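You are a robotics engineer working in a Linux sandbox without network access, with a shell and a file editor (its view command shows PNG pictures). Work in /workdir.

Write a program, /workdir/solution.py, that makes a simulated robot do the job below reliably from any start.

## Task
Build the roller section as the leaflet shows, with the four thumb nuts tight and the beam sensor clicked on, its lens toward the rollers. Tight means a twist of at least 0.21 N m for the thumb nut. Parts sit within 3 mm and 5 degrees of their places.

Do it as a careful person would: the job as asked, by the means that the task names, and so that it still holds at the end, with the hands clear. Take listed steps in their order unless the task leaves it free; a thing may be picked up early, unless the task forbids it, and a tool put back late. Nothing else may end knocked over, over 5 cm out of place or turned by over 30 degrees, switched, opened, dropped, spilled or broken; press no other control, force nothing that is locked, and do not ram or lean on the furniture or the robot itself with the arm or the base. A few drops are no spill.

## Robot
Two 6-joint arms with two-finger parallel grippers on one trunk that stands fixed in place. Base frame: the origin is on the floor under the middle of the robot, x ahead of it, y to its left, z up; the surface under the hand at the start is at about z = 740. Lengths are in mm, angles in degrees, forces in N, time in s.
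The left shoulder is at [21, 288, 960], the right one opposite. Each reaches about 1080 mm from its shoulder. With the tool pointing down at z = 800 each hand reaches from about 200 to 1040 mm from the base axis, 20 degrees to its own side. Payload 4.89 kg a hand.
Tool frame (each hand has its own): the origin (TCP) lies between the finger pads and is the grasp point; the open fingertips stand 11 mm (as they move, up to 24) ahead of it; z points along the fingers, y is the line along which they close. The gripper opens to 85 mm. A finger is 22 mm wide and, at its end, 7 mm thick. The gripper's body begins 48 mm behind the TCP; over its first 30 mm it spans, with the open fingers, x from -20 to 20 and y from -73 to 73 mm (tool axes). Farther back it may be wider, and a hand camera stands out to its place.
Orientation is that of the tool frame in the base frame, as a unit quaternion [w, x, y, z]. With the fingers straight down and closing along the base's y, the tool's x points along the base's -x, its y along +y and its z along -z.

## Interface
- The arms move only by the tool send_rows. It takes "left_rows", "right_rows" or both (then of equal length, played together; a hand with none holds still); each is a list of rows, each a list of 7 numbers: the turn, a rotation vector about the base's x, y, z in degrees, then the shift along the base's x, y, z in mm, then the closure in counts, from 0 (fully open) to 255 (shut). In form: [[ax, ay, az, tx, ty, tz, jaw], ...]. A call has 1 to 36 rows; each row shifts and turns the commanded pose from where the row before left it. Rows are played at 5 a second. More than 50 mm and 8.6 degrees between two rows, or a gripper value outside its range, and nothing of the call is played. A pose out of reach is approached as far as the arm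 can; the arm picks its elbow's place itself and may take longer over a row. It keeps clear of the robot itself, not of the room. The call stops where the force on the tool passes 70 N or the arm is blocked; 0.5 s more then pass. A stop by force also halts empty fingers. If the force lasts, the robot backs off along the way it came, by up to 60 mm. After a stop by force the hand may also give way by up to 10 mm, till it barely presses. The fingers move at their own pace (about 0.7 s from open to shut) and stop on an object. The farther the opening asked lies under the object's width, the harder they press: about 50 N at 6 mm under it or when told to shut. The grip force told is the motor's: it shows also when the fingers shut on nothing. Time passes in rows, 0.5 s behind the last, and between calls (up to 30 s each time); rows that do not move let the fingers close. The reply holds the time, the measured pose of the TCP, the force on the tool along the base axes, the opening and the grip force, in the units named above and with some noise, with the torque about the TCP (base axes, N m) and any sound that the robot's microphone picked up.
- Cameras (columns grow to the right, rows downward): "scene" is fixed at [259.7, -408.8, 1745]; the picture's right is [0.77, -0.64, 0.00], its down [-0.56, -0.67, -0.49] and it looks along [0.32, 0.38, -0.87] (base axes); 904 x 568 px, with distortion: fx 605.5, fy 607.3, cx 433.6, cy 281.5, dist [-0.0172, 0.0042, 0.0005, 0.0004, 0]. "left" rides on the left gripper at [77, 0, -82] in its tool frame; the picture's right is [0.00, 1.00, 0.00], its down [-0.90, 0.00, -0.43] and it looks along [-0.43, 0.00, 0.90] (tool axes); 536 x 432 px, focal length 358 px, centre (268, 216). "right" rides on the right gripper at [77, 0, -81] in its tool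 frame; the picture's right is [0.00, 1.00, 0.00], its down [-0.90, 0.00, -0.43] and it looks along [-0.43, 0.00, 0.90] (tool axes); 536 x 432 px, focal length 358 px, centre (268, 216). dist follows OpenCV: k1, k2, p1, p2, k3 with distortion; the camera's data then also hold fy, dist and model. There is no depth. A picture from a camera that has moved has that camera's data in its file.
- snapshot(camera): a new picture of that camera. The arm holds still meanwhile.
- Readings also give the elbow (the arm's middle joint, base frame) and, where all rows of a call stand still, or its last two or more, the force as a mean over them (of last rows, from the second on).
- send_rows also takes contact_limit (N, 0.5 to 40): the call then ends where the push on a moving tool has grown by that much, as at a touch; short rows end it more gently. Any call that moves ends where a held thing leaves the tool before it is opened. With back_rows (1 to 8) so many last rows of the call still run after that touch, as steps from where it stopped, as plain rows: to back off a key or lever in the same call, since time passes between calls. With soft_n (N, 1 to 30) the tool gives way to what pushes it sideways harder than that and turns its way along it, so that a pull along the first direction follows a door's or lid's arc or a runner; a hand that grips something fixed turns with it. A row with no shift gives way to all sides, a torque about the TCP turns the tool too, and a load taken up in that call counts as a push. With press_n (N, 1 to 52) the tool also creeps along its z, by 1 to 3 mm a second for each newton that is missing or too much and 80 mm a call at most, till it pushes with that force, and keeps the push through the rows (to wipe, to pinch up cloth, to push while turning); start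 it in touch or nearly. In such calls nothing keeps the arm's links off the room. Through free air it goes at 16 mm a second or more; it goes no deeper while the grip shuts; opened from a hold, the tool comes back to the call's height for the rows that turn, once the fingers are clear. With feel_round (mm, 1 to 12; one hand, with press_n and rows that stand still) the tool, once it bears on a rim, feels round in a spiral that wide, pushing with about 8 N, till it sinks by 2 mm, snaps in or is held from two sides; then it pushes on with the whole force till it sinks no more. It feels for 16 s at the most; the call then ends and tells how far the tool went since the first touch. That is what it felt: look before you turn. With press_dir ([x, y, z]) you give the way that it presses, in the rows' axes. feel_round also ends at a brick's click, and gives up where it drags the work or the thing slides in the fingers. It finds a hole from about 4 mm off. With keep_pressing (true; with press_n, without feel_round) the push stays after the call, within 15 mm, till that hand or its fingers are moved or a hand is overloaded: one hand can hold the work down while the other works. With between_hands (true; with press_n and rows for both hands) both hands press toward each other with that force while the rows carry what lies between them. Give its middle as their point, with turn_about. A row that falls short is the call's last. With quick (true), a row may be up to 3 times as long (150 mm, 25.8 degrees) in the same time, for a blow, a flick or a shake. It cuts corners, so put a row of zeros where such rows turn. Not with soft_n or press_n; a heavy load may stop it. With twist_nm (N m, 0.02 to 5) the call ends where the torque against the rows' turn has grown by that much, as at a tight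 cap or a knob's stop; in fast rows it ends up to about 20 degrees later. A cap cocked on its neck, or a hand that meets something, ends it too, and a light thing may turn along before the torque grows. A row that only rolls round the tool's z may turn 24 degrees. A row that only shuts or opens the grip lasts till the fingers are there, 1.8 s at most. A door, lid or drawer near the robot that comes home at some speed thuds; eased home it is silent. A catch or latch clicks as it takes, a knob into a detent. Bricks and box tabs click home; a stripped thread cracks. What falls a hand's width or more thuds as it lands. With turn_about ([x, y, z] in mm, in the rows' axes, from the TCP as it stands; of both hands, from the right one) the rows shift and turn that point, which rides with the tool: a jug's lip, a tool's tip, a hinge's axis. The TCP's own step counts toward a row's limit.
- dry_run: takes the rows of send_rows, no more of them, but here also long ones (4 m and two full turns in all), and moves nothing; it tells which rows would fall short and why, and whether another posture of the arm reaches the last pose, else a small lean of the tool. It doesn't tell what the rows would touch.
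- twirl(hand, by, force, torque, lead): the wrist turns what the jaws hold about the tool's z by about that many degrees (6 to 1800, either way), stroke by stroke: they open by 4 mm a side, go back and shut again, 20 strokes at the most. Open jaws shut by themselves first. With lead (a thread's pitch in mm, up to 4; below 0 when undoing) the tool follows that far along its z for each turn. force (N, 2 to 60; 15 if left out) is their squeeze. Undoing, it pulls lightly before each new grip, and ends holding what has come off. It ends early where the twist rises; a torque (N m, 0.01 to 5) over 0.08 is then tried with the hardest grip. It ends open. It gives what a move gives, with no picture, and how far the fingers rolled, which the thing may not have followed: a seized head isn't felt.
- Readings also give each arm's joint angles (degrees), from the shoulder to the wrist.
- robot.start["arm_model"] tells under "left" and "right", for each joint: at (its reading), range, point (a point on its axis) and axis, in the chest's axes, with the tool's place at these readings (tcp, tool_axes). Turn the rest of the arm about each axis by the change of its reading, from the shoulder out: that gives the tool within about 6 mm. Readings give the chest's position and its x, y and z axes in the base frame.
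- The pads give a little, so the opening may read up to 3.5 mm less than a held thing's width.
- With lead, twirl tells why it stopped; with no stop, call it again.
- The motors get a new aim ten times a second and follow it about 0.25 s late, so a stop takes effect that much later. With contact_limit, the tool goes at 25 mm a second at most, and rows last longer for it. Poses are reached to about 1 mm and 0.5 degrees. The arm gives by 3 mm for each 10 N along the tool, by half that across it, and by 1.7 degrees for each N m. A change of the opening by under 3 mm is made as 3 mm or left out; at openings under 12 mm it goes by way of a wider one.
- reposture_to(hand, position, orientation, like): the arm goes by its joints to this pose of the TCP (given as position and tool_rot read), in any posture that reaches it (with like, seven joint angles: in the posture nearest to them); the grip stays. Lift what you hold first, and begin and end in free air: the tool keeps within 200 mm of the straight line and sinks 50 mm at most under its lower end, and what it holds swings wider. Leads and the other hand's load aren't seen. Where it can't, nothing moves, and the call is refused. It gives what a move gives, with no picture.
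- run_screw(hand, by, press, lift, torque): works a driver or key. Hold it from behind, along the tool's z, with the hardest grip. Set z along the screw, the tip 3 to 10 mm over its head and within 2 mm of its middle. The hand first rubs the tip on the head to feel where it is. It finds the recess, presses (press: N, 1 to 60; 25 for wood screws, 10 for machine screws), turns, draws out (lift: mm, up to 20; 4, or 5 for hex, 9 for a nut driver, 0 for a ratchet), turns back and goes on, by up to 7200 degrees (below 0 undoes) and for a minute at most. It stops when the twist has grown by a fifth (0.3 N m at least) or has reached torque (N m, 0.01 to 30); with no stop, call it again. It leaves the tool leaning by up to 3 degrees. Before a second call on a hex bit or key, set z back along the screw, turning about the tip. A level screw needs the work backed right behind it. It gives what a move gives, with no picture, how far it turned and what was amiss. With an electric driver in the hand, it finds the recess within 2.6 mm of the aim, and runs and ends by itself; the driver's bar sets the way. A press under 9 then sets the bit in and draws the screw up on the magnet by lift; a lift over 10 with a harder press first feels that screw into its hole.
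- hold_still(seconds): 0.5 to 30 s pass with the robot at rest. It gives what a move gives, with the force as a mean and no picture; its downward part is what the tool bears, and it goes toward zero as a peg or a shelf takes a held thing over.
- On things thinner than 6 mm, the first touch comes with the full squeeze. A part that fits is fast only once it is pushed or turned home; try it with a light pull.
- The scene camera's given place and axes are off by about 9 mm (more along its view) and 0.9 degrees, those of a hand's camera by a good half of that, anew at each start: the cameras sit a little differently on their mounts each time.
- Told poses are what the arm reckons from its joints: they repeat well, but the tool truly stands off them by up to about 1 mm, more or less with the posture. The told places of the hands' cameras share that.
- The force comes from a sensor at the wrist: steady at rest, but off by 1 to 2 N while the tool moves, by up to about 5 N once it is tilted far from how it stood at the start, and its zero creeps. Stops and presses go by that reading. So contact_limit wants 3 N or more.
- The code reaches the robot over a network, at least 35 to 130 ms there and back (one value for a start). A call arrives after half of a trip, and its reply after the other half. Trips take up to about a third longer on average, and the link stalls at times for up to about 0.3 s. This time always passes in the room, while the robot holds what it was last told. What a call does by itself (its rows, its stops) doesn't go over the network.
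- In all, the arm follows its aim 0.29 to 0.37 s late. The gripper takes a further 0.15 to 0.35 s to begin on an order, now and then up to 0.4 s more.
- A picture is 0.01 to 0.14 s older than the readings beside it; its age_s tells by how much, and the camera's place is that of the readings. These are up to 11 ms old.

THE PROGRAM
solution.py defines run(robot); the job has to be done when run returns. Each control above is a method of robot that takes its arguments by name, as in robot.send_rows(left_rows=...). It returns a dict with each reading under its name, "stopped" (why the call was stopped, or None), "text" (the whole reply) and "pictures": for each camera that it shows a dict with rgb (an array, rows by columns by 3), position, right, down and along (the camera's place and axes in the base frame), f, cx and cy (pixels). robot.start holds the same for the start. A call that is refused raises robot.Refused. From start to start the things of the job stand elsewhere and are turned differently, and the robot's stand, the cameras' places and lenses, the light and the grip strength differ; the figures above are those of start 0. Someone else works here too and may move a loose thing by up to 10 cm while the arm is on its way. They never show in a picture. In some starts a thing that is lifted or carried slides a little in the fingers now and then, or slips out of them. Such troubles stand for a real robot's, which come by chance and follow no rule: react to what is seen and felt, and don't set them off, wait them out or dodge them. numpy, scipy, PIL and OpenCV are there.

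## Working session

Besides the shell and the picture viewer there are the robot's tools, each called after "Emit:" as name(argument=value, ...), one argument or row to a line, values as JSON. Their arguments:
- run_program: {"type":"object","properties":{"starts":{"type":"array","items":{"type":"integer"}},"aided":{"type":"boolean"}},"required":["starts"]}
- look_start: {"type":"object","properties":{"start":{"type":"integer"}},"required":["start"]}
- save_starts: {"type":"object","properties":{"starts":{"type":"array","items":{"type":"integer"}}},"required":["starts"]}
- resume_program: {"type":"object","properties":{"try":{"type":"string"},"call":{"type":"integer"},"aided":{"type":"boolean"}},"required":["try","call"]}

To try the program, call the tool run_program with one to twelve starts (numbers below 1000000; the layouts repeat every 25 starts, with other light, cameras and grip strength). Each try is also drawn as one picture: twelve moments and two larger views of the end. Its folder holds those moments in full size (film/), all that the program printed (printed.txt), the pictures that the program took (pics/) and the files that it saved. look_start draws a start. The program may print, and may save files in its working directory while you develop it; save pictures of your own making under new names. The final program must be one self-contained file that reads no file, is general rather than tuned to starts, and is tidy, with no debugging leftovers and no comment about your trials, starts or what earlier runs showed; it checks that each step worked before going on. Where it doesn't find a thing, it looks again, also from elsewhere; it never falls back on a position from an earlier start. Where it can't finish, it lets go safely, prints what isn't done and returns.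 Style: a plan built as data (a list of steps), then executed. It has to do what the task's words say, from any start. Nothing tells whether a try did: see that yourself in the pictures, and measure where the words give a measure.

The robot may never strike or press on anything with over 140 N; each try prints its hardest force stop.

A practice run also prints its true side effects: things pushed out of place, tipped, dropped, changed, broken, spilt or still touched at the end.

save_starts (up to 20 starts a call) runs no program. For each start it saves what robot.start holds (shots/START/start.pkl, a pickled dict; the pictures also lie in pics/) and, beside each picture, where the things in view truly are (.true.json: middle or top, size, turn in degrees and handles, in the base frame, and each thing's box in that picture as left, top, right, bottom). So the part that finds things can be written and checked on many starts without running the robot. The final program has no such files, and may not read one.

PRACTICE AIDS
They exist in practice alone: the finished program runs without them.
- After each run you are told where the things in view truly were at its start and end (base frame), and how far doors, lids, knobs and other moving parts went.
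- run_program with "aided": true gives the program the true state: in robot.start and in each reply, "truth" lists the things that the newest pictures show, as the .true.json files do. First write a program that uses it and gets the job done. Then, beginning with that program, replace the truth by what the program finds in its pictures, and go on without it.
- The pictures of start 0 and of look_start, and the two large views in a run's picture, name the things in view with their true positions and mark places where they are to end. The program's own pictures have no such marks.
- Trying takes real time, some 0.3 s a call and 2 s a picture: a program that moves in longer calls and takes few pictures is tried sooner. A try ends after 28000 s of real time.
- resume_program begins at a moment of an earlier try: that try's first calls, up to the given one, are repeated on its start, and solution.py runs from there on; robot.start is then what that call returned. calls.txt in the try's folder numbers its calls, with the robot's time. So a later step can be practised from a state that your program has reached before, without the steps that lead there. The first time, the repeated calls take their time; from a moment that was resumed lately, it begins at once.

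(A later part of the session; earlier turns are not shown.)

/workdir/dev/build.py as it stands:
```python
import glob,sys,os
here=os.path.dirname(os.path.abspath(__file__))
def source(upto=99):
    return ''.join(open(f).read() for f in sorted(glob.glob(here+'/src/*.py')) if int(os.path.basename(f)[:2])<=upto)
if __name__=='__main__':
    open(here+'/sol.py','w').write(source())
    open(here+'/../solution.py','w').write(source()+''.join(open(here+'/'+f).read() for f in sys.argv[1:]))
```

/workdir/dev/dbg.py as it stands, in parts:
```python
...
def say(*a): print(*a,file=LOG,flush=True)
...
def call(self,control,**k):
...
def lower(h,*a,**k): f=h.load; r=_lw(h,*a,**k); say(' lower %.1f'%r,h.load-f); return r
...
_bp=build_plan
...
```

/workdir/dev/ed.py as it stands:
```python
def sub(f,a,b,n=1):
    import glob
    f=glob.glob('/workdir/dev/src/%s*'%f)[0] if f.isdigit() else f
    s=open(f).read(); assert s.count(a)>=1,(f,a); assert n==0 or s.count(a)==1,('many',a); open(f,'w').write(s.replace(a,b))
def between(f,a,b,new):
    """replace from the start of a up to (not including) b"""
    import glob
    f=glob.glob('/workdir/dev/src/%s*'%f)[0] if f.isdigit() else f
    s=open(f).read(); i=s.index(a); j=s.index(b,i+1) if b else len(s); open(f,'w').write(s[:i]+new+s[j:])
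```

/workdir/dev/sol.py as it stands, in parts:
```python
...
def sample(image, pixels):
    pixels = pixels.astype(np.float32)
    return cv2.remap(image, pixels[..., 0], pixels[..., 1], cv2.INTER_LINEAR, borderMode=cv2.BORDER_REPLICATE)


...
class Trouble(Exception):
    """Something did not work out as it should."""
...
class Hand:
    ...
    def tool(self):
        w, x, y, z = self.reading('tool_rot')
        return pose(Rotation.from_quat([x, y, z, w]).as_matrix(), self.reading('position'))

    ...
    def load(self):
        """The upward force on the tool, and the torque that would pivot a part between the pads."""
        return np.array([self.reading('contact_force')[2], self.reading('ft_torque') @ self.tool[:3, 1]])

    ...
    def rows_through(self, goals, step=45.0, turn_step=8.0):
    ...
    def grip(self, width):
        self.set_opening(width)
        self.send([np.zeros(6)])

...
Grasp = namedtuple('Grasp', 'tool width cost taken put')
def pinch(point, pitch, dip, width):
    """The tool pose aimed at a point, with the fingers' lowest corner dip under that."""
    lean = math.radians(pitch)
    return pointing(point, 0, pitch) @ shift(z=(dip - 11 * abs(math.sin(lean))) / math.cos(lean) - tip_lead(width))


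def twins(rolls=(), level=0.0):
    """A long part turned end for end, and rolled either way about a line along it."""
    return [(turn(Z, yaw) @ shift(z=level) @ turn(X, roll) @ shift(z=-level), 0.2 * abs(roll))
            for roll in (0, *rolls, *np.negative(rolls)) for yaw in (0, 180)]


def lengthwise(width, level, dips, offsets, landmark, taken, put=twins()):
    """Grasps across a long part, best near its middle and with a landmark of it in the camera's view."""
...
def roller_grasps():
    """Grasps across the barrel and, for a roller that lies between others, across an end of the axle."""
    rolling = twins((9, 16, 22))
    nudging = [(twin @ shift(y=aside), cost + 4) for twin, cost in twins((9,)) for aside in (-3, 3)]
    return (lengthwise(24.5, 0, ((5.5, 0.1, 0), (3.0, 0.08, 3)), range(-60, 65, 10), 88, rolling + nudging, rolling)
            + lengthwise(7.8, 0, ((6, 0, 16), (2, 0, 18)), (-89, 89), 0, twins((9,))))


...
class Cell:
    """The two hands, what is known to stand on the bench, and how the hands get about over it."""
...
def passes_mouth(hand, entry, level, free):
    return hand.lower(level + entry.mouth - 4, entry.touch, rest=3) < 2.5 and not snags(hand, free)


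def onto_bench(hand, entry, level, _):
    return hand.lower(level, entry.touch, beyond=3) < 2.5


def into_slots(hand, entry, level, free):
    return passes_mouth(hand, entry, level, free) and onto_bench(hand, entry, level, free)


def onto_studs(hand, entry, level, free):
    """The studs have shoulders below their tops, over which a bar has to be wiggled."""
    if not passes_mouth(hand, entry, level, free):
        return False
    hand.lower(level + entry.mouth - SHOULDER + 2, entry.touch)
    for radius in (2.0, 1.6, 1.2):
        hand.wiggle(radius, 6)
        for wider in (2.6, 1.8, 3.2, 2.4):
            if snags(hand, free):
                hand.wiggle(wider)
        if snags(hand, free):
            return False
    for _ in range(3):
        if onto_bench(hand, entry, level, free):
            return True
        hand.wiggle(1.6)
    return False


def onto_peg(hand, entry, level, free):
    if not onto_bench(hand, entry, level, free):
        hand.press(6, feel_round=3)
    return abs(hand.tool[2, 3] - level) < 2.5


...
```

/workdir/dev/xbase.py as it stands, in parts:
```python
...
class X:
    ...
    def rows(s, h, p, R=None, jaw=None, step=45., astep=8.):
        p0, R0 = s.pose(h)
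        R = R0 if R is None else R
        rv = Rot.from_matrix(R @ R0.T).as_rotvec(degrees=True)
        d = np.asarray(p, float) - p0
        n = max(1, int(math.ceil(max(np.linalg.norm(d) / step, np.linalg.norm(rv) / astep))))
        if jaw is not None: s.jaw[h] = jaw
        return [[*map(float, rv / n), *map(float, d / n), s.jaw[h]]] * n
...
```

```bash
cd /workdir/dev; python3 - <<'E'
from ed import *
sub('50','''    return (lengthwise(24.5, 0, ((5.5, 0.1, 0), (3.0, 0.08, 3)), range(-60, 65, 10), 88, rolling + nudging, rolling)
            + lengthwise(7.8, 0, ((6, 0, 16), (2, 0, 18)), (-89, 89), 0, twins((9,))))
''','''    ends = [Grasp(pinch((x, 0, 0), pitch, 6, 7.8), 7.8, 2, [(twin, 16) for twin, _ in twins()], twins())
            for x, pitch in ((-88, 0), (88, 0), (-90, -12), (90, 12))]
    barrel = lengthwise(24.5, 0, ((5.5, 0.1, 0), (3.0, 0.08, 3)), range(-60, 65, 10), 88, rolling + nudging, rolling)
    return barrel + ends
''')
sub('70','''def onto_bench(hand, entry, level, _):
    return hand.lower(level, entry.touch, beyond=3) < 2.5


def into_slots(hand, entry, level, free):
    return passes_mouth(hand, entry, level, free) and onto_bench(hand, entry, level, free)
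''','''def gets_down(hand, entry, level):
    return hand.lower(level, entry.touch, beyond=3) < 2.5


def onto_bench(hand, entry, level, _):
    return hand.lower(level, entry.touch, beyond=4) < 8


def into_slots(hand, entry, level, free):
    return passes_mouth(hand, entry, level, free) and gets_down(hand, entry, level)
''')
sub('70',"        if onto_bench(hand, entry, level, free):\n            return True","        if gets_down(hand, entry, level):\n            return True")
sub('70',"def onto_peg(hand, entry, level, free):\n    if not onto_bench(hand, entry, level, free):","def onto_peg(hand, entry, level, _):\n    if not gets_down(hand, entry, level):")
E
cat > x18.py <<'E'

# forced drops inside the normal run
import random
DROP={'plan':None,'now':False,'nut':False}
ATTEMPTS=5
_tr=Cell.travel
def travel(cell,hand,goal,load=None):
    if not(load and DROP['now'] and load.kind==DROP['now']): return _tr(cell,hand,goal,load)
    DROP['now']=False; DROP['nut']=load.kind=='thumb nut'; rows=[]
    hand.go=lambda *goals,**k: rows.extend(hand.rows_through(goals))
    _tr(cell,hand,goal,load); del hand.go
    n=max(0,min(len(rows)-2,random.choice([1,3,4,5,6,7,8,9,10,11,12,14,17])))
    R=[[*map(float,r),255] for r in rows[:n+3]]
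    for r in R[max(0,n-1):]: r[6]=int(255*(1-(hand.width+6)/85.3))
    hand.link.call('send_rows',**{hand.name+'_rows':R}); hand.grip(0)
    say('DROPPED',load.kind,'row',n,'of',len(rows),'at',hand.tool[:3,3].round())
    raise Trouble('forced drop')
Cell.travel=travel
_co=carry_out
def carry_out(cell,step,coming):
    if DROP['plan'] is None:
        random.seed(int(cell.link.readings['right_position'][0]*10)+SEED)
        fits=[s for s in _bp() if s.action is fit_part]; DROP['plan']=[]
        for kind,count in KINDS:
            DROP['plan']+=random.sample([s.title for s in fits if s.kind==kind],count)
    if step.action is tighten and not DROP['nut']: return True
    DROP['nut']=False
    DROP['now']=step.title in DROP['plan'] and step.kind
    t=cell.link.readings['time_s']; ok=_co(cell,step,coming)
    if step.title in DROP['plan'] or not ok: say('RESULT',step.title,ok,'%.0fs'%(cell.link.readings['time_s']-t))
    return True
SEED=1
KINDS=(('lane roller',1),('keeper bar',1),('guide rail',1),('thumb nut',2),('end stop',1),('beam sensor',1))
_pr=print
def print(*a): say('PRINT',*a)
E
python3 build.py dbg.py x18.py; python3 lint.py | grep -v unused; python3 p1.py '[5,17,18]'
```

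```text
attr? part sum 519
long lines 23 of 2178
5 127s clear guid 12(l 53/0 pk0 o32 pl0)[775. 525.]; clear guid 20(r 80/12 pk4 o36 pl0)[ 695. -530.]
17 53s clear guid 14(r 53/0 pk0 o32 pl0)[ 710. -560.]Traceback (most recent call last):
  File "/workdir/dev/p1.py", line 41, in <module>
    do(m,'' if m.goal is goal else 'stage ' if m.part.kind==kind else 'clear ')
    ~~^^^^^^^^^^^^^^^^^^^^^^^^^^^^^^^^^^^^^^^^^^^^^^^^^^^^^^^^^^^^^^^^^^^^^^^^^
  File "/workdir/dev/p1.py", line 23, in do
    t=m.part.pose@m.pick.twin@m.grasp.tool
                  ^^^^^^
AttributeError: 'Drag' object has no attribute 'pick'
```

Emit:
run_program(
  starts=[18,0,1,2,6,9,14,15],
  aided=true,
)

```text
start 18: the program crashed; ended at 2 s after 1 calls; force stops 0; side effects: none; picture: runs/031_start18/film.png
truly, at the start (base frame, mm): roller frame middle [830.0, -27.0, 787.0], turned -90.0 degrees; lane roller middle [689.0, 179.0, 752.0], turned -86.0 degrees; lane roller middle [853.0, 295.0, 764.0], turned -90.0 degrees; lane roller middle [909.0, 295.0, 764.0], turned -90.0 degrees; lane roller middle [692.0, 441.0, 752.0], turned -14.0 degrees; lane roller middle [776.0, -332.0, 764.0], turned -89.0 degrees; brake roller middle [832.0, -331.0, 764.0], turned -89.0 degrees; lane roller middle [960.0, -89.0, 752.0], turned -86.0 degrees; lane roller middle [691.0, -384.0, 756.0], turned 69.0 degrees; keeper bar middle [571.0, 128.0, 744.0], turned 93.0 degrees; guide rail middle [640.0, 217.0, 754.0], turned -91.0 degrees; keeper bar middle [672.0, -222.0, 744.0], turned -89.0 degrees; guide rail middle [620.0, -205.0, 754.0], turned -90.0 degrees; end stop middle [1006.0, -367.0, 768.0], turned -169.0 degrees; thumb nut middle [586.0, 347.0, 748.0], turned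 -33.0 degrees; thumb nut middle [817.0, 425.0, 748.0], turned -175.0 degrees
truly, at the end (base frame, mm): roller frame middle [830.0, -27.0, 787.0], turned -90.0 degrees; lane roller middle [689.0, 179.0, 752.0], turned -86.0 degrees; lane roller middle [853.0, 295.0, 764.0], turned -90.0 degrees; lane roller middle [909.0, 295.0, 764.0], turned -90.0 degrees; lane roller middle [692.0, 441.0, 752.0], turned -14.0 degrees; lane roller middle [776.0, -332.0, 764.0], turned -89.0 degrees; brake roller middle [832.0, -331.0, 764.0], turned -89.0 degrees; lane roller middle [960.0, -89.0, 752.0], turned -86.0 degrees; lane roller middle [691.0, -384.0, 756.0], turned 69.0 degrees; keeper bar middle [571.0, 128.0, 744.0], turned 93.0 degrees; guide rail middle [640.0, 217.0, 754.0], turned -91.0 degrees; keeper bar middle [672.0, -222.0, 744.0], turned -89.0 degrees; guide rail middle [620.0, -205.0, 754.0], turned -90.0 degrees; end stop middle [1006.0, -367.0, 768.0], turned -169.0 degrees; thumb nut middle [586.0, 347.0, 748.0], turned -33.0 degrees; thumb nut middle [817.0, 425.0, 748.0], turned -175.0 degrees
send(self.rows_through(goals, step) + [np.zeros(6)] * rest, **options)
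           ~~~~~~~~~^^^^^^^^^^^^^^^^^^^^^^^^^^^^^^^^^^^^^^^^^^^^^^^^^^^^^^^^^^^^^^^^^^
  File "solution.py", line 994, in send
    stopped = self.link.call('send_rows', **{f'{self.name}_rows': rows[first:first + 36]}, **options)['stopped']
              ~~~~~~~~~~~~~~^^^^^^^^^^^^^^^^^^^^^^^^^^^^^^^^^^^^^^^^^^^^^^^^^^^^^^^^^^^^^^^^^^^^^^^^^
  File "solution.py", line 2197, in call
    say('  #%d'%NCALL[0],h[0],len(rows or ()),np.array(rows)[:,:6].sum(0).round(1) if rows else '',o or '','->',r[h+'_position'],'t',r['time_s'],'F',r[h+'_contact_force'],'T',r[h+'_ft_torque'],'w',r[h+'_grip_width'],*extra)
    ~~~^^^^^^^^^^^^^^^^^^^^^^^^^^^^^^^^^^^^^^^^^^^^^^^^^^^^^^^^^^^^^^^^^^^^^^^^^^^^^^^^^^^^^^^^^^^^^^^^^^^^^^^^^^^^^^^^^^^^^^^^^^^^^^^^^^^^^^^^^^^^^^^^^^^^^^^^^^^^^^^^^^^^^^^^^^^^^^^^^^^^^^^^^^^^^^^^^^^^^^^^^^^^^^^^^^^^^^^^
  File "solution.py", line 2184, in say
    def say(*a): print(*a,file=LOG,flush=True)
                 ~~~~~^^^^^^^^^^^^^^^^^^^^^^^^
TypeError: print() got an unexpected keyword argument 'file'

During handling of the above exception, another exception occurred:

Traceback (most recent call last):
  File "solution.py", line 2265, in run
    except Exception: say(traceback.format_exc()); print(traceback.format_exc()[-400:])
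                      ~~~^^^^^^^^^^^^^^^^^^^^^^^^
  File "solution.py", line 2184, in say
    def say(*a): print(*a,file=LOG,flush=True)
                 ~~~~~^^^^^^^^^^^^^^^^^^^^^^^^
TypeError: print() got an unexpected keyword argument 'file'

During handling of the above exception, another exception occurred:

Traceback (most recent call last):
  File "solution.py", line 2267, in run
    say('END real %.0f cpu %.0f'%(time.time()-t,time.process_time()),time.ctime(t),'MB',__import__('resource').getrusage(0).ru_maxrss//1024); pickle.dump(PICS,open('pics.pkl','wb')); pickle.dump(STATES,open('states.pkl','wb'))
    ~~~^^^^^^^^^^^^^^^^^^^^^^^^^^^^^^^^^^^^^^^^^^^^^^^^^^^^^^^^^^^^^^^^^^^^^^^^^^^^^^^^^^^^^^^^^^^^^^^^^^^^^^^^^^^^^^^^^^^^^^^^^^^^^^^^^^^^^
  File "solution.py", line 2184, in say
    def say(*a): print(*a,file=LOG,flush=True)
                 ~~~~~^^^^^^^^^^^^^^^^^^^^^^^^
TypeError: print() got an unexpected keyword argument 'file'

start 0: the program crashed; ended at 2 s after 1 calls; force stops 0; side effects: none; picture: runs/031_start0/film.png
truly, at the start (base frame, mm): roller frame middle [794.0, 9.0, 787.0], turned -87.0 degrees; lane roller middle [789.0, 322.0, 764.0], turned -95.0 degrees; lane roller middle [845.0, 317.0, 764.0], turned -95.0 degrees; lane roller middle [945.0, 363.0, 755.0], turned 53.0 degrees; lane roller middle [557.0, 217.0, 752.0], turned 92.0 degrees; lane roller middle [772.0, -299.0, 764.0], turned -89.0 degrees; brake roller middle [892.0, -289.0, 757.0], turned 3.0 degrees; lane roller middle [745.0, -436.0, 752.0], turned 5.0 degrees; lane roller middle [716.0, -300.0, 764.0], turned -89.0 degrees; keeper bar middle [648.0, 180.0, 744.0], turned -84.0 degrees; guide rail middle [510.0, 299.0, 754.0], turned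 -90.0 degrees; keeper bar middle [629.0, -179.0, 744.0], turned 96.0 degrees; guide rail middle [574.0, -138.0, 754.0], turned -92.0 degrees; end stop middle [967.0, -123.0, 768.0], turned -11.0 degrees; thumb nut middle [570.0, 439.0, 748.0], turned -86.0 degrees; thumb nut middle [531.0, -243.0, 748.0], turned 178.0 degrees
truly, at the end (base frame, mm): roller frame middle [794.0, 9.0, 787.0], turned -87.0 degrees; lane roller middle [789.0, 322.0, 764.0], turned -95.0 degrees; lane roller middle [845.0, 317.0, 764.0], turned -95.0 degrees; lane roller middle [945.0, 363.0, 755.0], turned 53.0 degrees; lane roller middle [557.0, 217.0, 752.0], turned 92.0 degrees; lane roller middle [772.0, -299.0, 764.0], turned -89.0 degrees; brake roller middle [892.0, -289.0, 757.0], turned 3.0 degrees; lane roller middle [745.0, -436.0, 752.0], turned 5.0 degrees; lane roller middle [716.0, -300.0, 764.0], turned -89.0 degrees; keeper bar middle [648.0, 180.0, 744.0], turned -84.0 degrees; guide rail middle [510.0, 299.0, 754.0], turned -90.0 degrees; keeper bar middle [629.0, -179.0, 744.0], turned 96.0 degrees; guide rail middle [574.0, -138.0, 754.0], turned -92.0 degrees; end stop middle [967.0, -123.0, 768.0], turned -11.0 degrees; thumb nut middle [570.0, 439.0, 748.0], turned -86.0 degrees; thumb nut middle [531.0, -243.0, 748.0], turned 178.0 degrees
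send(self.rows_through(goals, step) + [np.zeros(6)] * rest, **options)
           ~~~~~~~~~^^^^^^^^^^^^^^^^^^^^^^^^^^^^^^^^^^^^^^^^^^^^^^^^^^^^^^^^^^^^^^^^^^
  File "solution.py", line 994, in send
    stopped = self.link.call('send_rows', **{f'{self.name}_rows': rows[first:first + 36]}, **options)['stopped']
              ~~~~~~~~~~~~~~^^^^^^^^^^^^^^^^^^^^^^^^^^^^^^^^^^^^^^^^^^^^^^^^^^^^^^^^^^^^^^^^^^^^^^^^^
  File "solution.py", line 2197, in call
    say('  #%d'%NCALL[0],h[0],len(rows or ()),np.array(rows)[:,:6].sum(0).round(1) if rows else '',o or '','->',r[h+'_position'],'t',r['time_s'],'F',r[h+'_contact_force'],'T',r[h+'_ft_torque'],'w',r[h+'_grip_width'],*extra)
    ~~~^^^^^^^^^^^^^^^^^^^^^^^^^^^^^^^^^^^^^^^^^^^^^^^^^^^^^^^^^^^^^^^^^^^^^^^^^^^^^^^^^^^^^^^^^^^^^^^^^^^^^^^^^^^^^^^^^^^^^^^^^^^^^^^^^^^^^^^^^^^^^^^^^^^^^^^^^^^^^^^^^^^^^^^^^^^^^^^^^^^^^^^^^^^^^^^^^^^^^^^^^^^^^^^^^^^^^^^^
  File "solution.py", line 2184, in say
    def say(*a): print(*a,file=LOG,flush=True)
                 ~~~~~^^^^^^^^^^^^^^^^^^^^^^^^
TypeError: print() got an unexpected keyword argument 'file'

During handling of the above exception, another exception occurred:

Traceback (most recent call last):
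  File "solution.py", line 2265, in run
    except Exception: say(traceback.format_exc()); print(traceback.format_exc()[-400:])
                      ~~~^^^^^^^^^^^^^^^^^^^^^^^^
  File "solution.py", line 2184, in say
    def say(*a): print(*a,file=LOG,flush=True)
                 ~~~~~^^^^^^^^^^^^^^^^^^^^^^^^
TypeError: print() got an unexpected keyword argument 'file'

During handling of the above exception, another exception occurred:

Traceback (most recent call last):
  File "solution.py", line 2267, in run
    say('END real %.0f cpu %.0f'%(time.time()-t,time.process_time()),time.ctime(t),'MB',__import__('resource').getrusage(0).ru_maxrss//1024); pickle.dump(PICS,open('pics.pkl','wb')); pickle.dump(STATES,open('states.pkl','wb'))
    ~~~^^^^^^^^^^^^^^^^^^^^^^^^^^^^^^^^^^^^^^^^^^^^^^^^^^^^^^^^^^^^^^^^^^^^^^^^^^^^^^^^^^^^^^^^^^^^^^^^^^^^^^^^^^^^^^^^^^^^^^^^^^^^^^^^^^^^^
  File "solution.py", line 2184, in say
    def say(*a): print(*a,file=LOG,flush=True)
                 ~~~~~^^^^^^^^^^^^^^^^^^^^^^^^
TypeError: print() got an unexpected keyword argument 'file'

start 1: the program crashed; ended at 2 s after 1 calls; force stops 0; side effects: none; picture: runs/031_start1/film.png
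truly, at the start (base frame, mm): roller frame middle [712.0, -35.0, 787.0], turned -87.0 degrees; lane roller middle [709.0, 311.0, 764.0], turned -93.0 degrees; lane roller middle [765.0, 307.0, 764.0], turned -93.0 degrees; lane roller middle [895.0, 340.0, 752.0], turned 101.0 degrees; lane roller middle [653.0, 314.0, 764.0], turned -93.0 degrees; lane roller middle [697.0, -345.0, 764.0], turned -90.0 degrees; brake roller middle [753.0, -345.0, 764.0], turned -90.0 degrees; lane roller middle [910.0, -332.0, 752.0], turned -55.0 degrees; lane roller middle [632.0, -501.0, 752.0], turned -27.0 degrees; keeper bar middle [572.0, 184.0, 744.0], turned -89.0 degrees; guide rail middle [527.0, 135.0, 754.0], turned -92.0 degrees; keeper bar middle [570.0, -159.0, 744.0], turned -92.0 degrees; guide rail middle [486.0, -136.0, 754.0], turned -91.0 degrees; end stop middle [929.0, -58.0, 768.0], turned -178.0 degrees; thumb nut middle [563.0, 414.0, 748.0], turned 84.0 degrees; thumb nut middle [496.0, 350.0, 748.0], turned -125.0 degrees
truly, at the end (base frame, mm): roller frame middle [712.0, -35.0, 787.0], turned -87.0 degrees; lane roller middle [709.0, 311.0, 764.0], turned -93.0 degrees; lane roller middle [765.0, 307.0, 764.0], turned -93.0 degrees; lane roller middle [895.0, 340.0, 752.0], turned 101.0 degrees; lane roller middle [653.0, 314.0, 764.0], turned -93.0 degrees; lane roller middle [697.0, -345.0, 764.0], turned -90.0 degrees; brake roller middle [753.0, -345.0, 764.0], turned -90.0 degrees; lane roller middle [910.0, -332.0, 752.0], turned -55.0 degrees; lane roller middle [632.0, -501.0, 752.0], turned -27.0 degrees; keeper bar middle [572.0, 184.0, 744.0], turned -89.0 degrees; guide rail middle [527.0, 135.0, 754.0], turned -92.0 degrees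; keeper bar middle [570.0, -159.0, 744.0], turned -92.0 degrees; guide rail middle [486.0, -136.0, 754.0], turned -91.0 degrees; end stop middle [929.0, -58.0, 768.0], turned -178.0 degrees; thumb nut middle [563.0, 414.0, 748.0], turned 84.0 degrees; thumb nut middle [496.0, 350.0, 748.0], turned -125.0 degrees
send(self.rows_through(goals, step) + [np.zeros(6)] * rest, **options)
           ~~~~~~~~~^^^^^^^^^^^^^^^^^^^^^^^^^^^^^^^^^^^^^^^^^^^^^^^^^^^^^^^^^^^^^^^^^^
  File "solution.py", line 994, in send
    stopped = self.link.call('send_rows', **{f'{self.name}_rows': rows[first:first + 36]}, **options)['stopped']
              ~~~~~~~~~~~~~~^^^^^^^^^^^^^^^^^^^^^^^^^^^^^^^^^^^^^^^^^^^^^^^^^^^^^^^^^^^^^^^^^^^^^^^^^
  File "solution.py", line 2197, in call
    say('  #%d'%NCALL[0],h[0],len(rows or ()),np.array(rows)[:,:6].sum(0).round(1) if rows else '',o or '','->',r[h+'_position'],'t',r['time_s'],'F',r[h+'_contact_force'],'T',r[h+'_ft_torque'],'w',r[h+'_grip_width'],*extra)
    ~~~^^^^^^^^^^^^^^^^^^^^^^^^^^^^^^^^^^^^^^^^^^^^^^^^^^^^^^^^^^^^^^^^^^^^^^^^^^^^^^^^^^^^^^^^^^^^^^^^^^^^^^^^^^^^^^^^^^^^^^^^^^^^^^^^^^^^^^^^^^^^^^^^^^^^^^^^^^^^^^^^^^^^^^^^^^^^^^^^^^^^^^^^^^^^^^^^^^^^^^^^^^^^^^^^^^^^^^^^
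  File "solution.py", line 2184, in say
    def say(*a): print(*a,file=LOG,flush=True)
                 ~~~~~^^^^^^^^^^^^^^^^^^^^^^^^
TypeError: print() got an unexpected keyword argument 'file'

During handling of the above exception, another exception occurred:

Traceback (most recent call last):
  File "solution.py", line 2265, in run
    except Exception: say(traceback.format_exc()); print(traceback.format_exc()[-400:])
                      ~~~^^^^^^^^^^^^^^^^^^^^^^^^
  File "solution.py", line 2184, in say
    def say(*a): print(*a,file=LOG,flush=True)
                 ~~~~~^^^^^^^^^^^^^^^^^^^^^^^^
TypeError: print() got an unexpected keyword argument 'file'

During handling of the above exception, another exception occurred:

Traceback (most recent call last):
  File "solution.py", line 2267, in run
    say('END real %.0f cpu %.0f'%(time.time()-t,time.process_time()),time.ctime(t),'MB',__import__('resource').getrusage(0).ru_maxrss//1024); pickle.dump(PICS,open('pics.pkl','wb')); pickle.dump(STATES,open('states.pkl','wb'))
    ~~~^^^^^^^^^^^^^^^^^^^^^^^^^^^^^^^^^^^^^^^^^^^^^^^^^^^^^^^^^^^^^^^^^^^^^^^^^^^^^^^^^^^^^^^^^^^^^^^^^^^^^^^^^^^^^^^^^^^^^^^^^^^^^^^^^^^^^
  File "solution.py", line 2184, in say
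    def say(*a): print(*a,file=LOG,flush=True)
                 ~~~~~^^^^^^^^^^^^^^^^^^^^^^^^
TypeError: print() got an unexpected keyword argument 'file'

start 2: the program crashed; ended at 2 s after 1 calls; force stops 0; side effects: none; picture: runs/031_start2/film.png
truly, at the start (base frame, mm): roller frame middle [765.0, 85.0, 787.0], turned -90.0 degrees; lane roller middle [917.0, 432.0, 752.0], turned 100.0 degrees; lane roller middle [711.0, 531.0, 752.0], turned 170.0 degrees; lane roller middle [855.0, 395.0, 764.0], turned -88.0 degrees; lane roller middle [639.0, 104.0, 759.0], turned -87.0 degrees; lane roller middle [811.0, -224.0, 764.0], turned -94.0 degrees; brake roller middle [867.0, -228.0, 764.0], turned -94.0 degrees; lane roller middle [1011.0, -230.0, 752.0], turned -116.0 degrees; lane roller middle [755.0, -220.0, 764.0], turned -94.0 degrees; keeper bar middle [628.0, 282.0, 744.0], turned -89.0 degrees; guide rail middle [560.0, 270.0, 754.0], turned 100.0 degrees; keeper bar middle [623.0, -175.0, 744.0], turned -91.0 degrees; guide rail middle [535.0, -67.0, 754.0], turned 81.0 degrees; end stop middle [976.0, 77.0, 768.0], turned 175.0 degrees; thumb nut middle [557.0, 558.0, 748.0], turned 17.0 degrees; thumb nut middle [574.0, 471.0, 748.0], turned -63.0 degrees
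truly, at the end (base frame, mm): roller frame middle [765.0, 85.0, 787.0], turned -90.0 degrees; lane roller middle [917.0, 432.0, 752.0], turned 100.0 degrees; lane roller middle [711.0, 531.0, 752.0], turned 170.0 degrees; lane roller middle [855.0, 395.0, 764.0], turned -88.0 degrees; lane roller middle [639.0, 104.0, 759.0], turned -87.0 degrees; lane roller middle [811.0, -224.0, 764.0], turned -94.0 degrees; brake roller middle [867.0, -228.0, 764.0], turned -94.0 degrees; lane roller middle [1011.0, -230.0, 752.0], turned -116.0 degrees; lane roller middle [755.0, -220.0, 764.0], turned -94.0 degrees; keeper bar middle [628.0, 282.0, 744.0], turned -89.0 degrees; guide rail middle [560.0, 270.0, 754.0], turned 100.0 degrees; keeper bar middle [623.0, -175.0, 744.0], turned -91.0 degrees; guide rail middle [535.0, -67.0, 754.0], turned 81.0 degrees; end stop middle [976.0, 77.0, 768.0], turned 175.0 degrees; thumb nut middle [557.0, 558.0, 748.0], turned 17.0 degrees; thumb nut middle [574.0, 471.0, 748.0], turned -63.0 degrees
send(self.rows_through(goals, step) + [np.zeros(6)] * rest, **options)
           ~~~~~~~~~^^^^^^^^^^^^^^^^^^^^^^^^^^^^^^^^^^^^^^^^^^^^^^^^^^^^^^^^^^^^^^^^^^
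  File "solution.py", line 994, in send
    stopped = self.link.call('send_rows', **{f'{self.name}_rows': rows[first:first + 36]}, **options)['stopped']
              ~~~~~~~~~~~~~~^^^^^^^^^^^^^^^^^^^^^^^^^^^^^^^^^^^^^^^^^^^^^^^^^^^^^^^^^^^^^^^^^^^^^^^^^
  File "solution.py", line 2197, in call
    say('  #%d'%NCALL[0],h[0],len(rows or ()),np.array(rows)[:,:6].sum(0).round(1) if rows else '',o or '','->',r[h+'_position'],'t',r['time_s'],'F',r[h+'_contact_force'],'T',r[h+'_ft_torque'],'w',r[h+'_grip_width'],*extra)
    ~~~^^^^^^^^^^^^^^^^^^^^^^^^^^^^^^^^^^^^^^^^^^^^^^^^^^^^^^^^^^^^^^^^^^^^^^^^^^^^^^^^^^^^^^^^^^^^^^^^^^^^^^^^^^^^^^^^^^^^^^^^^^^^^^^^^^^^^^^^^^^^^^^^^^^^^^^^^^^^^^^^^^^^^^^^^^^^^^^^^^^^^^^^^^^^^^^^^^^^^^^^^^^^^^^^^^^^^^^^
  File "solution.py", line 2184, in say
    def say(*a): print(*a,file=LOG,flush=True)
                 ~~~~~^^^^^^^^^^^^^^^^^^^^^^^^
TypeError: print() got an unexpected keyword argument 'file'

During handling of the above exception, another exception occurred:

Traceback (most recent call last):
  File "solution.py", line 2265, in run
    except Exception: say(traceback.format_exc()); print(traceback.format_exc()[-400:])
                      ~~~^^^^^^^^^^^^^^^^^^^^^^^^
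  File "solution.py", line 2184, in say
    def say(*a): print(*a,file=LOG,flush=True)
                 ~~~~~^^^^^^^^^^^^^^^^^^^^^^^^
TypeError: print() got an unexpected keyword argument 'file'

During handling of the above exception, another exception occurred:

Traceback (most recent call last):
  File "solution.py", line 2267, in run
    say('END real %.0f cpu %.0f'%(time.time()-t,time.process_time()),time.ctime(t),'MB',__import__('resource').getrusage(0).ru_maxrss//1024); pickle.dump(PICS,open('pics.pkl','wb')); pickle.dump(STATES,open('states.pkl','wb'))
    ~~~^^^^^^^^^^^^^^^^^^^^^^^^^^^^^^^^^^^^^^^^^^^^^^^^^^^^^^^^^^^^^^^^^^^^^^^^^^^^^^^^^^^^^^^^^^^^^^^^^^^^^^^^^^^^^^^^^^^^^^^^^^^^^^^^^^^^^
  File "solution.py", line 2184, in say
    def say(*a): print(*a,file=LOG,flush=True)
                 ~~~~~^^^^^^^^^^^^^^^^^^^^^^^^
TypeError: print() got an unexpected keyword argument 'file'

start 6: the program crashed; ended at 3 s after 1 calls; force stops 0; side effects: none; picture: runs/031_start6/film.png
truly, at the start (base frame, mm): roller frame middle [791.0, 38.0, 787.0], turned -84.0 degrees; lane roller middle [747.0, 345.0, 764.0], turned -90.0 degrees; lane roller middle [803.0, 345.0, 764.0], turned -90.0 degrees; lane roller middle [918.0, 377.0, 752.0], turned 80.0 degrees; lane roller middle [707.0, 487.0, 752.0], turned -179.0 degrees; lane roller middle [624.0, -425.0, 752.0], turned -11.0 degrees; brake roller middle [747.0, -296.0, 764.0], turned 90.0 degrees; lane roller middle [859.0, -295.0, 764.0], turned -90.0 degrees; lane roller middle [644.0, -266.0, 760.0], turned 83.0 degrees; keeper bar middle [531.0, 87.0, 744.0], turned -88.0 degrees; guide rail middle [590.0, 219.0, 754.0], turned -94.0 degrees; keeper bar middle [639.0, -218.0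, 744.0], turned -89.0 degrees; guide rail middle [569.0, -168.0, 754.0], turned -91.0 degrees; end stop middle [962.0, 34.0, 768.0], turned 3.0 degrees; thumb nut middle [602.0, 429.0, 748.0], turned -141.0 degrees; thumb nut middle [626.0, 544.0, 748.0], turned 74.0 degrees
truly, at the end (base frame, mm): roller frame middle [791.0, 38.0, 787.0], turned -84.0 degrees; lane roller middle [747.0, 345.0, 764.0], turned -90.0 degrees; lane roller middle [803.0, 345.0, 764.0], turned -90.0 degrees; lane roller middle [918.0, 377.0, 752.0], turned 80.0 degrees; lane roller middle [707.0, 487.0, 752.0], turned -179.0 degrees; lane roller middle [624.0, -425.0, 752.0], turned -11.0 degrees; brake roller middle [747.0, -296.0, 764.0], turned 90.0 degrees; lane roller middle [859.0, -295.0, 764.0], turned -90.0 degrees; lane roller middle [644.0, -266.0, 760.0], turned 83.0 degrees; keeper bar middle [531.0, 87.0, 744.0], turned -88.0 degrees; guide rail middle [590.0, 219.0, 754.0], turned -94.0 degrees; keeper bar middle [639.0, -218.0, 744.0], turned -89.0 degrees; guide rail middle [569.0, -168.0, 754.0], turned -91.0 degrees; end stop middle [962.0, 34.0, 768.0], turned 3.0 degrees; thumb nut middle [602.0, 429.0, 748.0], turned -141.0 degrees; thumb nut middle [626.0, 544.0, 748.0], turned 74.0 degrees
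send(self.rows_through(goals, step) + [np.zeros(6)] * rest, **options)
           ~~~~~~~~~^^^^^^^^^^^^^^^^^^^^^^^^^^^^^^^^^^^^^^^^^^^^^^^^^^^^^^^^^^^^^^^^^^
  File "solution.py", line 994, in send
    stopped = self.link.call('send_rows', **{f'{self.name}_rows': rows[first:first + 36]}, **options)['stopped']
              ~~~~~~~~~~~~~~^^^^^^^^^^^^^^^^^^^^^^^^^^^^^^^^^^^^^^^^^^^^^^^^^^^^^^^^^^^^^^^^^^^^^^^^^
  File "solution.py", line 2197, in call
    say('  #%d'%NCALL[0],h[0],len(rows or ()),np.array(rows)[:,:6].sum(0).round(1) if rows else '',o or '','->',r[h+'_position'],'t',r['time_s'],'F',r[h+'_contact_force'],'T',r[h+'_ft_torque'],'w',r[h+'_grip_width'],*extra)
    ~~~^^^^^^^^^^^^^^^^^^^^^^^^^^^^^^^^^^^^^^^^^^^^^^^^^^^^^^^^^^^^^^^^^^^^^^^^^^^^^^^^^^^^^^^^^^^^^^^^^^^^^^^^^^^^^^^^^^^^^^^^^^^^^^^^^^^^^^^^^^^^^^^^^^^^^^^^^^^^^^^^^^^^^^^^^^^^^^^^^^^^^^^^^^^^^^^^^^^^^^^^^^^^^^^^^^^^^^^^
  File "solution.py", line 2184, in say
    def say(*a): print(*a,file=LOG,flush=True)
                 ~~~~~^^^^^^^^^^^^^^^^^^^^^^^^
TypeError: print() got an unexpected keyword argument 'file'

During handling of the above exception, another exception occurred:

Traceback (most recent call last):
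  File "solution.py", line 2265, in run
    except Exception: say(traceback.format_exc()); print(traceback.format_exc()[-400:])
                      ~~~^^^^^^^^^^^^^^^^^^^^^^^^
  File "solution.py", line 2184, in say
    def say(*a): print(*a,file=LOG,flush=True)
                 ~~~~~^^^^^^^^^^^^^^^^^^^^^^^^
TypeError: print() got an unexpected keyword argument 'file'

During handling of the above exception, another exception occurred:

Traceback (most recent call last):
  File "solution.py", line 2267, in run
    say('END real %.0f cpu %.0f'%(time.time()-t,time.process_time()),time.ctime(t),'MB',__import__('resource').getrusage(0).ru_maxrss//1024); pickle.dump(PICS,open('pics.pkl','wb')); pickle.dump(STATES,open('states.pkl','wb'))
    ~~~^^^^^^^^^^^^^^^^^^^^^^^^^^^^^^^^^^^^^^^^^^^^^^^^^^^^^^^^^^^^^^^^^^^^^^^^^^^^^^^^^^^^^^^^^^^^^^^^^^^^^^^^^^^^^^^^^^^^^^^^^^^^^^^^^^^^^
  File "solution.py", line 2184, in say
    def say(*a): print(*a,file=LOG,flush=True)
                 ~~~~~^^^^^^^^^^^^^^^^^^^^^^^^
TypeError: print() got an unexpected keyword argument 'file'

start 9: the program crashed; ended at 2 s after 1 calls; force stops 0; side effects: none; picture: runs/031_start9/film.png
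truly, at the start (base frame, mm): roller frame middle [765.0, 34.0, 787.0], turned -91.0 degrees; lane roller middle [960.0, 343.0, 752.0], turned -68.0 degrees; lane roller middle [803.0, 345.0, 764.0], turned -90.0 degrees; lane roller middle [708.0, 350.0, 757.0], turned 119.0 degrees; lane roller middle [762.0, 481.0, 752.0], turned -167.0 degrees; lane roller middle [747.0, -295.0, 764.0], turned -90.0 degrees; brake roller middle [803.0, -295.0, 764.0], turned -90.0 degrees; lane roller middle [859.0, -295.0, 764.0], turned -90.0 degrees; lane roller middle [691.0, -295.0, 764.0], turned -90.0 degrees; keeper bar middle [630.0, 230.0, 744.0], turned -90.0 degrees; guide rail middle [547.0, 198.0, 754.0], turned -86.0 degrees; keeper bar middle [620.0, -145.0, 744.0], turned -92.0 degrees; guide rail middle [549.0, -160.0, 754.0], turned -84.0 degrees; end stop middle [961.0, -207.0, 768.0], turned -17.0 degrees; thumb nut middle [596.0, 491.0, 748.0], turned 148.0 degrees; thumb nut middle [542.0, 439.0, 748.0], turned 31.0 degrees
truly, at the end (base frame, mm): roller frame middle [765.0, 34.0, 787.0], turned -91.0 degrees; lane roller middle [960.0, 343.0, 752.0], turned -68.0 degrees; lane roller middle [803.0, 345.0, 764.0], turned -90.0 degrees; lane roller middle [708.0, 350.0, 757.0], turned 119.0 degrees; lane roller middle [762.0, 481.0, 752.0], turned -167.0 degrees; lane roller middle [747.0, -295.0, 764.0], turned -90.0 degrees; brake roller middle [803.0, -295.0, 764.0], turned -90.0 degrees; lane roller middle [859.0, -295.0, 764.0], turned -90.0 degrees; lane roller middle [691.0, -295.0, 764.0], turned -90.0 degrees; keeper bar middle [630.0, 230.0, 744.0], turned -90.0 degrees; guide rail middle [547.0, 198.0, 754.0], turned -86.0 degrees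; keeper bar middle [620.0, -145.0, 744.0], turned -92.0 degrees; guide rail middle [549.0, -160.0, 754.0], turned -84.0 degrees; end stop middle [961.0, -207.0, 768.0], turned -17.0 degrees; thumb nut middle [596.0, 491.0, 748.0], turned 148.0 degrees; thumb nut middle [542.0, 439.0, 748.0], turned 31.0 degrees
send(self.rows_through(goals, step) + [np.zeros(6)] * rest, **options)
           ~~~~~~~~~^^^^^^^^^^^^^^^^^^^^^^^^^^^^^^^^^^^^^^^^^^^^^^^^^^^^^^^^^^^^^^^^^^
  File "solution.py", line 994, in send
    stopped = self.link.call('send_rows', **{f'{self.name}_rows': rows[first:first + 36]}, **options)['stopped']
              ~~~~~~~~~~~~~~^^^^^^^^^^^^^^^^^^^^^^^^^^^^^^^^^^^^^^^^^^^^^^^^^^^^^^^^^^^^^^^^^^^^^^^^^
  File "solution.py", line 2197, in call
    say('  #%d'%NCALL[0],h[0],len(rows or ()),np.array(rows)[:,:6].sum(0).round(1) if rows else '',o or '','->',r[h+'_position'],'t',r['time_s'],'F',r[h+'_contact_force'],'T',r[h+'_ft_torque'],'w',r[h+'_grip_width'],*extra)
    ~~~^^^^^^^^^^^^^^^^^^^^^^^^^^^^^^^^^^^^^^^^^^^^^^^^^^^^^^^^^^^^^^^^^^^^^^^^^^^^^^^^^^^^^^^^^^^^^^^^^^^^^^^^^^^^^^^^^^^^^^^^^^^^^^^^^^^^^^^^^^^^^^^^^^^^^^^^^^^^^^^^^^^^^^^^^^^^^^^^^^^^^^^^^^^^^^^^^^^^^^^^^^^^^^^^^^^^^^^^
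  File "solution.py", line 2184, in say
    def say(*a): print(*a,file=LOG,flush=True)
                 ~~~~~^^^^^^^^^^^^^^^^^^^^^^^^
TypeError: print() got an unexpected keyword argument 'file'

During handling of the above exception, another exception occurred:

Traceback (most recent call last):
  File "solution.py", line 2265, in run
    except Exception: say(traceback.format_exc()); print(traceback.format_exc()[-400:])
                      ~~~^^^^^^^^^^^^^^^^^^^^^^^^
  File "solution.py", line 2184, in say
    def say(*a): print(*a,file=LOG,flush=True)
                 ~~~~~^^^^^^^^^^^^^^^^^^^^^^^^
TypeError: print() got an unexpected keyword argument 'file'

During handling of the above exception, another exception occurred:

Traceback (most recent call last):
  File "solution.py", line 2267, in run
    say('END real %.0f cpu %.0f'%(time.time()-t,time.process_time()),time.ctime(t),'MB',__import__('resource').getrusage(0).ru_maxrss//1024); pickle.dump(PICS,open('pics.pkl','wb')); pickle.dump(STATES,open('states.pkl','wb'))
    ~~~^^^^^^^^^^^^^^^^^^^^^^^^^^^^^^^^^^^^^^^^^^^^^^^^^^^^^^^^^^^^^^^^^^^^^^^^^^^^^^^^^^^^^^^^^^^^^^^^^^^^^^^^^^^^^^^^^^^^^^^^^^^^^^^^^^^^^
  File "solution.py", line 2184, in say
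    def say(*a): print(*a,file=LOG,flush=True)
                 ~~~~~^^^^^^^^^^^^^^^^^^^^^^^^
TypeError: print() got an unexpected keyword argument 'file'

start 14: the program crashed; ended at 3 s after 1 calls; force stops 0; side effects: none; picture: runs/031_start14/film.png
truly, at the start (base frame, mm): roller frame middle [780.0, 22.0, 787.0], turned -94.0 degrees; lane roller middle [733.0, 344.0, 764.0], turned -89.0 degrees; lane roller middle [789.0, 345.0, 764.0], turned -89.0 degrees; lane roller middle [845.0, 346.0, 764.0], turned -89.0 degrees; lane roller middle [927.0, 398.0, 752.0], turned 109.0 degrees; lane roller middle [738.0, -289.0, 764.0], turned -88.0 degrees; brake roller middle [794.0, -287.0, 764.0], turned -88.0 degrees; lane roller middle [709.0, -427.0, 752.0], turned -3.0 degrees; lane roller middle [587.0, -165.0, 752.0], turned -89.0 degrees; keeper bar middle [607.0, 240.0, 744.0], turned -89.0 degrees; guide rail middle [570.0, 205.0, 754.0], turned -90.0 degrees; keeper bar middle [624.0, -159.0, 744.0], turned -86.0 degrees; guide rail middle [564.0, -155.0, 754.0], turned -89.0 degrees; end stop middle [941.0, -199.0, 768.0], turned -12.0 degrees; thumb nut middle [523.0, 279.0, 748.0], turned 33.0 degrees; thumb nut middle [672.0, 519.0, 748.0], turned -117.0 degrees
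truly, at the end (base frame, mm): roller frame middle [780.0, 22.0, 787.0], turned -94.0 degrees; lane roller middle [733.0, 344.0, 764.0], turned -89.0 degrees; lane roller middle [789.0, 345.0, 764.0], turned -89.0 degrees; lane roller middle [845.0, 346.0, 764.0], turned -89.0 degrees; lane roller middle [927.0, 398.0, 752.0], turned 109.0 degrees; lane roller middle [738.0, -289.0, 764.0], turned -88.0 degrees; brake roller middle [794.0, -287.0, 764.0], turned -88.0 degrees; lane roller middle [709.0, -427.0, 752.0], turned -3.0 degrees; lane roller middle [587.0, -165.0, 752.0], turned -89.0 degrees; keeper bar middle [607.0, 240.0, 744.0], turned -89.0 degrees; guide rail middle [570.0, 205.0, 754.0], turned -90.0 degrees; keeper bar middle [624.0, -159.0, 744.0], turned -86.0 degrees; guide rail middle [564.0, -155.0, 754.0], turned -89.0 degrees; end stop middle [941.0, -199.0, 768.0], turned -12.0 degrees; thumb nut middle [523.0, 279.0, 748.0], turned 33.0 degrees; thumb nut middle [672.0, 519.0, 748.0], turned -117.0 degrees
send(self.rows_through(goals, step) + [np.zeros(6)] * rest, **options)
           ~~~~~~~~~^^^^^^^^^^^^^^^^^^^^^^^^^^^^^^^^^^^^^^^^^^^^^^^^^^^^^^^^^^^^^^^^^^
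  File "solution.py", line 994, in send
    stopped = self.link.call('send_rows', **{f'{self.name}_rows': rows[first:first + 36]}, **options)['stopped']
              ~~~~~~~~~~~~~~^^^^^^^^^^^^^^^^^^^^^^^^^^^^^^^^^^^^^^^^^^^^^^^^^^^^^^^^^^^^^^^^^^^^^^^^^
  File "solution.py", line 2197, in call
    say('  #%d'%NCALL[0],h[0],len(rows or ()),np.array(rows)[:,:6].sum(0).round(1) if rows else '',o or '','->',r[h+'_position'],'t',r['time_s'],'F',r[h+'_contact_force'],'T',r[h+'_ft_torque'],'w',r[h+'_grip_width'],*extra)
    ~~~^^^^^^^^^^^^^^^^^^^^^^^^^^^^^^^^^^^^^^^^^^^^^^^^^^^^^^^^^^^^^^^^^^^^^^^^^^^^^^^^^^^^^^^^^^^^^^^^^^^^^^^^^^^^^^^^^^^^^^^^^^^^^^^^^^^^^^^^^^^^^^^^^^^^^^^^^^^^^^^^^^^^^^^^^^^^^^^^^^^^^^^^^^^^^^^^^^^^^^^^^^^^^^^^^^^^^^^^
  File "solution.py", line 2184, in say
    def say(*a): print(*a,file=LOG,flush=True)
                 ~~~~~^^^^^^^^^^^^^^^^^^^^^^^^
TypeError: print() got an unexpected keyword argument 'file'

During handling of the above exception, another exception occurred:

Traceback (most recent call last):
  File "solution.py", line 2265, in run
    except Exception: say(traceback.format_exc()); print(traceback.format_exc()[-400:])
                      ~~~^^^^^^^^^^^^^^^^^^^^^^^^
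  File "solution.py", line 2184, in say
    def say(*a): print(*a,file=LOG,flush=True)
                 ~~~~~^^^^^^^^^^^^^^^^^^^^^^^^
TypeError: print() got an unexpected keyword argument 'file'

During handling of the above exception, another exception occurred:

Traceback (most recent call last):
  File "solution.py", line 2267, in run
    say('END real %.0f cpu %.0f'%(time.time()-t,time.process_time()),time.ctime(t),'MB',__import__('resource').getrusage(0).ru_maxrss//1024); pickle.dump(PICS,open('pics.pkl','wb')); pickle.dump(STATES,open('states.pkl','wb'))
    ~~~^^^^^^^^^^^^^^^^^^^^^^^^^^^^^^^^^^^^^^^^^^^^^^^^^^^^^^^^^^^^^^^^^^^^^^^^^^^^^^^^^^^^^^^^^^^^^^^^^^^^^^^^^^^^^^^^^^^^^^^^^^^^^^^^^^^^^
  File "solution.py", line 2184, in say
    def say(*a): print(*a,file=LOG,flush=True)
                 ~~~~~^^^^^^^^^^^^^^^^^^^^^^^^
TypeError: print() got an unexpected keyword argument 'file'

start 15: the program crashed; ended at 3 s after 1 calls; force stops 0; side effects: none; picture: runs/031_start15/film.png
truly, at the start (base frame, mm): roller frame middle [840.0, 31.0, 787.0], turned -96.0 degrees; lane roller middle [776.0, 371.0, 764.0], turned -90.0 degrees; lane roller middle [1010.0, 110.0, 752.0], turned -95.0 degrees; lane roller middle [994.0, 354.0, 752.0], turned -55.0 degrees; lane roller middle [720.0, 371.0, 764.0], turned -90.0 degrees; lane roller middle [731.0, -270.0, 759.0], turned 16.0 degrees; brake roller middle [983.0, -311.0, 752.0], turned -111.0 degrees; lane roller middle [909.0, -295.0, 764.0], turned -90.0 degrees; lane roller middle [650.0, -99.0, 753.0], turned -81.0 degrees; keeper bar middle [660.0, 214.0, 744.0], turned -91.0 degrees; guide rail middle [612.0, 242.0, 754.0], turned -90.0 degrees; keeper bar middle [690.0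, -176.0, 744.0], turned -91.0 degrees; guide rail middle [598.0, -145.0, 754.0], turned -89.0 degrees; end stop middle [975.0, -85.0, 768.0], turned 0.0 degrees; thumb nut middle [567.0, 202.0, 748.0], turned -158.0 degrees; thumb nut middle [676.0, 494.0, 748.0], turned 19.0 degrees
truly, at the end (base frame, mm): roller frame middle [840.0, 31.0, 787.0], turned -96.0 degrees; lane roller middle [776.0, 371.0, 764.0], turned -90.0 degrees; lane roller middle [1010.0, 110.0, 752.0], turned -95.0 degrees; lane roller middle [994.0, 354.0, 752.0], turned -55.0 degrees; lane roller middle [720.0, 371.0, 764.0], turned -90.0 degrees; lane roller middle [731.0, -270.0, 759.0], turned 16.0 degrees; brake roller middle [983.0, -311.0, 752.0], turned -111.0 degrees; lane roller middle [909.0, -295.0, 764.0], turned -90.0 degrees; lane roller middle [650.0, -99.0, 753.0], turned -81.0 degrees; keeper bar middle [660.0, 214.0, 744.0], turned -91.0 degrees; guide rail middle [612.0, 242.0, 754.0], turned -90.0 degrees; keeper bar middle [690.0, -176.0, 744.0], turned -91.0 degrees; guide rail middle [598.0, -145.0, 754.0], turned -89.0 degrees; end stop middle [975.0, -85.0, 768.0], turned 0.0 degrees; thumb nut middle [567.0, 202.0, 748.0], turned -158.0 degrees; thumb nut middle [676.0, 494.0, 748.0], turned 19.0 degrees
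send(self.rows_through(goals, step) + [np.zeros(6)] * rest, **options)
           ~~~~~~~~~^^^^^^^^^^^^^^^^^^^^^^^^^^^^^^^^^^^^^^^^^^^^^^^^^^^^^^^^^^^^^^^^^^
  File "solution.py", line 994, in send
    stopped = self.link.call('send_rows', **{f'{self.name}_rows': rows[first:first + 36]}, **options)['stopped']
              ~~~~~~~~~~~~~~^^^^^^^^^^^^^^^^^^^^^^^^^^^^^^^^^^^^^^^^^^^^^^^^^^^^^^^^^^^^^^^^^^^^^^^^^
  File "solution.py", line 2197, in call
    say('  #%d'%NCALL[0],h[0],len(rows or ()),np.array(rows)[:,:6].sum(0).round(1) if rows else '',o or '','->',r[h+'_position'],'t',r['time_s'],'F',r[h+'_contact_force'],'T',r[h+'_ft_torque'],'w',r[h+'_grip_width'],*extra)
    ~~~^^^^^^^^^^^^^^^^^^^^^^^^^^^^^^^^^^^^^^^^^^^^^^^^^^^^^^^^^^^^^^^^^^^^^^^^^^^^^^^^^^^^^^^^^^^^^^^^^^^^^^^^^^^^^^^^^^^^^^^^^^^^^^^^^^^^^^^^^^^^^^^^^^^^^^^^^^^^^^^^^^^^^^^^^^^^^^^^^^^^^^^^^^^^^^^^^^^^^^^^^^^^^^^^^^^^^^^^
  File "solution.py", line 2184, in say
    def say(*a): print(*a,file=LOG,flush=True)
                 ~~~~~^^^^^^^^^^^^^^^^^^^^^^^^
TypeError: print() got an unexpected keyword argument 'file'

During handling of the above exception, another exception occurred:

Traceback (most recent call last):
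  File "solution.py", line 2265, in run
    except Exception: say(traceback.format_exc()); print(traceback.format_exc()[-400:])
                      ~~~^^^^^^^^^^^^^^^^^^^^^^^^
  File "solution.py", line 2184, in say
    def say(*a): print(*a,file=LOG,flush=True)
                 ~~~~~^^^^^^^^^^^^^^^^^^^^^^^^
TypeError: print() got an unexpected keyword argument 'file'

During handling of the above exception, another exception occurred:

Traceback (most recent call last):
  File "solution.py", line 2267, in run
    say('END real %.0f cpu %.0f'%(time.time()-t,time.process_time()),time.ctime(t),'MB',__import__('resource').getrusage(0).ru_maxrss//1024); pickle.dump(PICS,open('pics.pkl','wb')); pickle.dump(STATES,open('states.pkl','wb'))
    ~~~^^^^^^^^^^^^^^^^^^^^^^^^^^^^^^^^^^^^^^^^^^^^^^^^^^^^^^^^^^^^^^^^^^^^^^^^^^^^^^^^^^^^^^^^^^^^^^^^^^^^^^^^^^^^^^^^^^^^^^^^^^^^^^^^^^^^^
  File "solution.py", line 2184, in say
    def say(*a): print(*a,file=LOG,flush=True)
                 ~~~~~^^^^^^^^^^^^^^^^^^^^^^^^
TypeError: print() got an unexpected keyword argument 'file'
```

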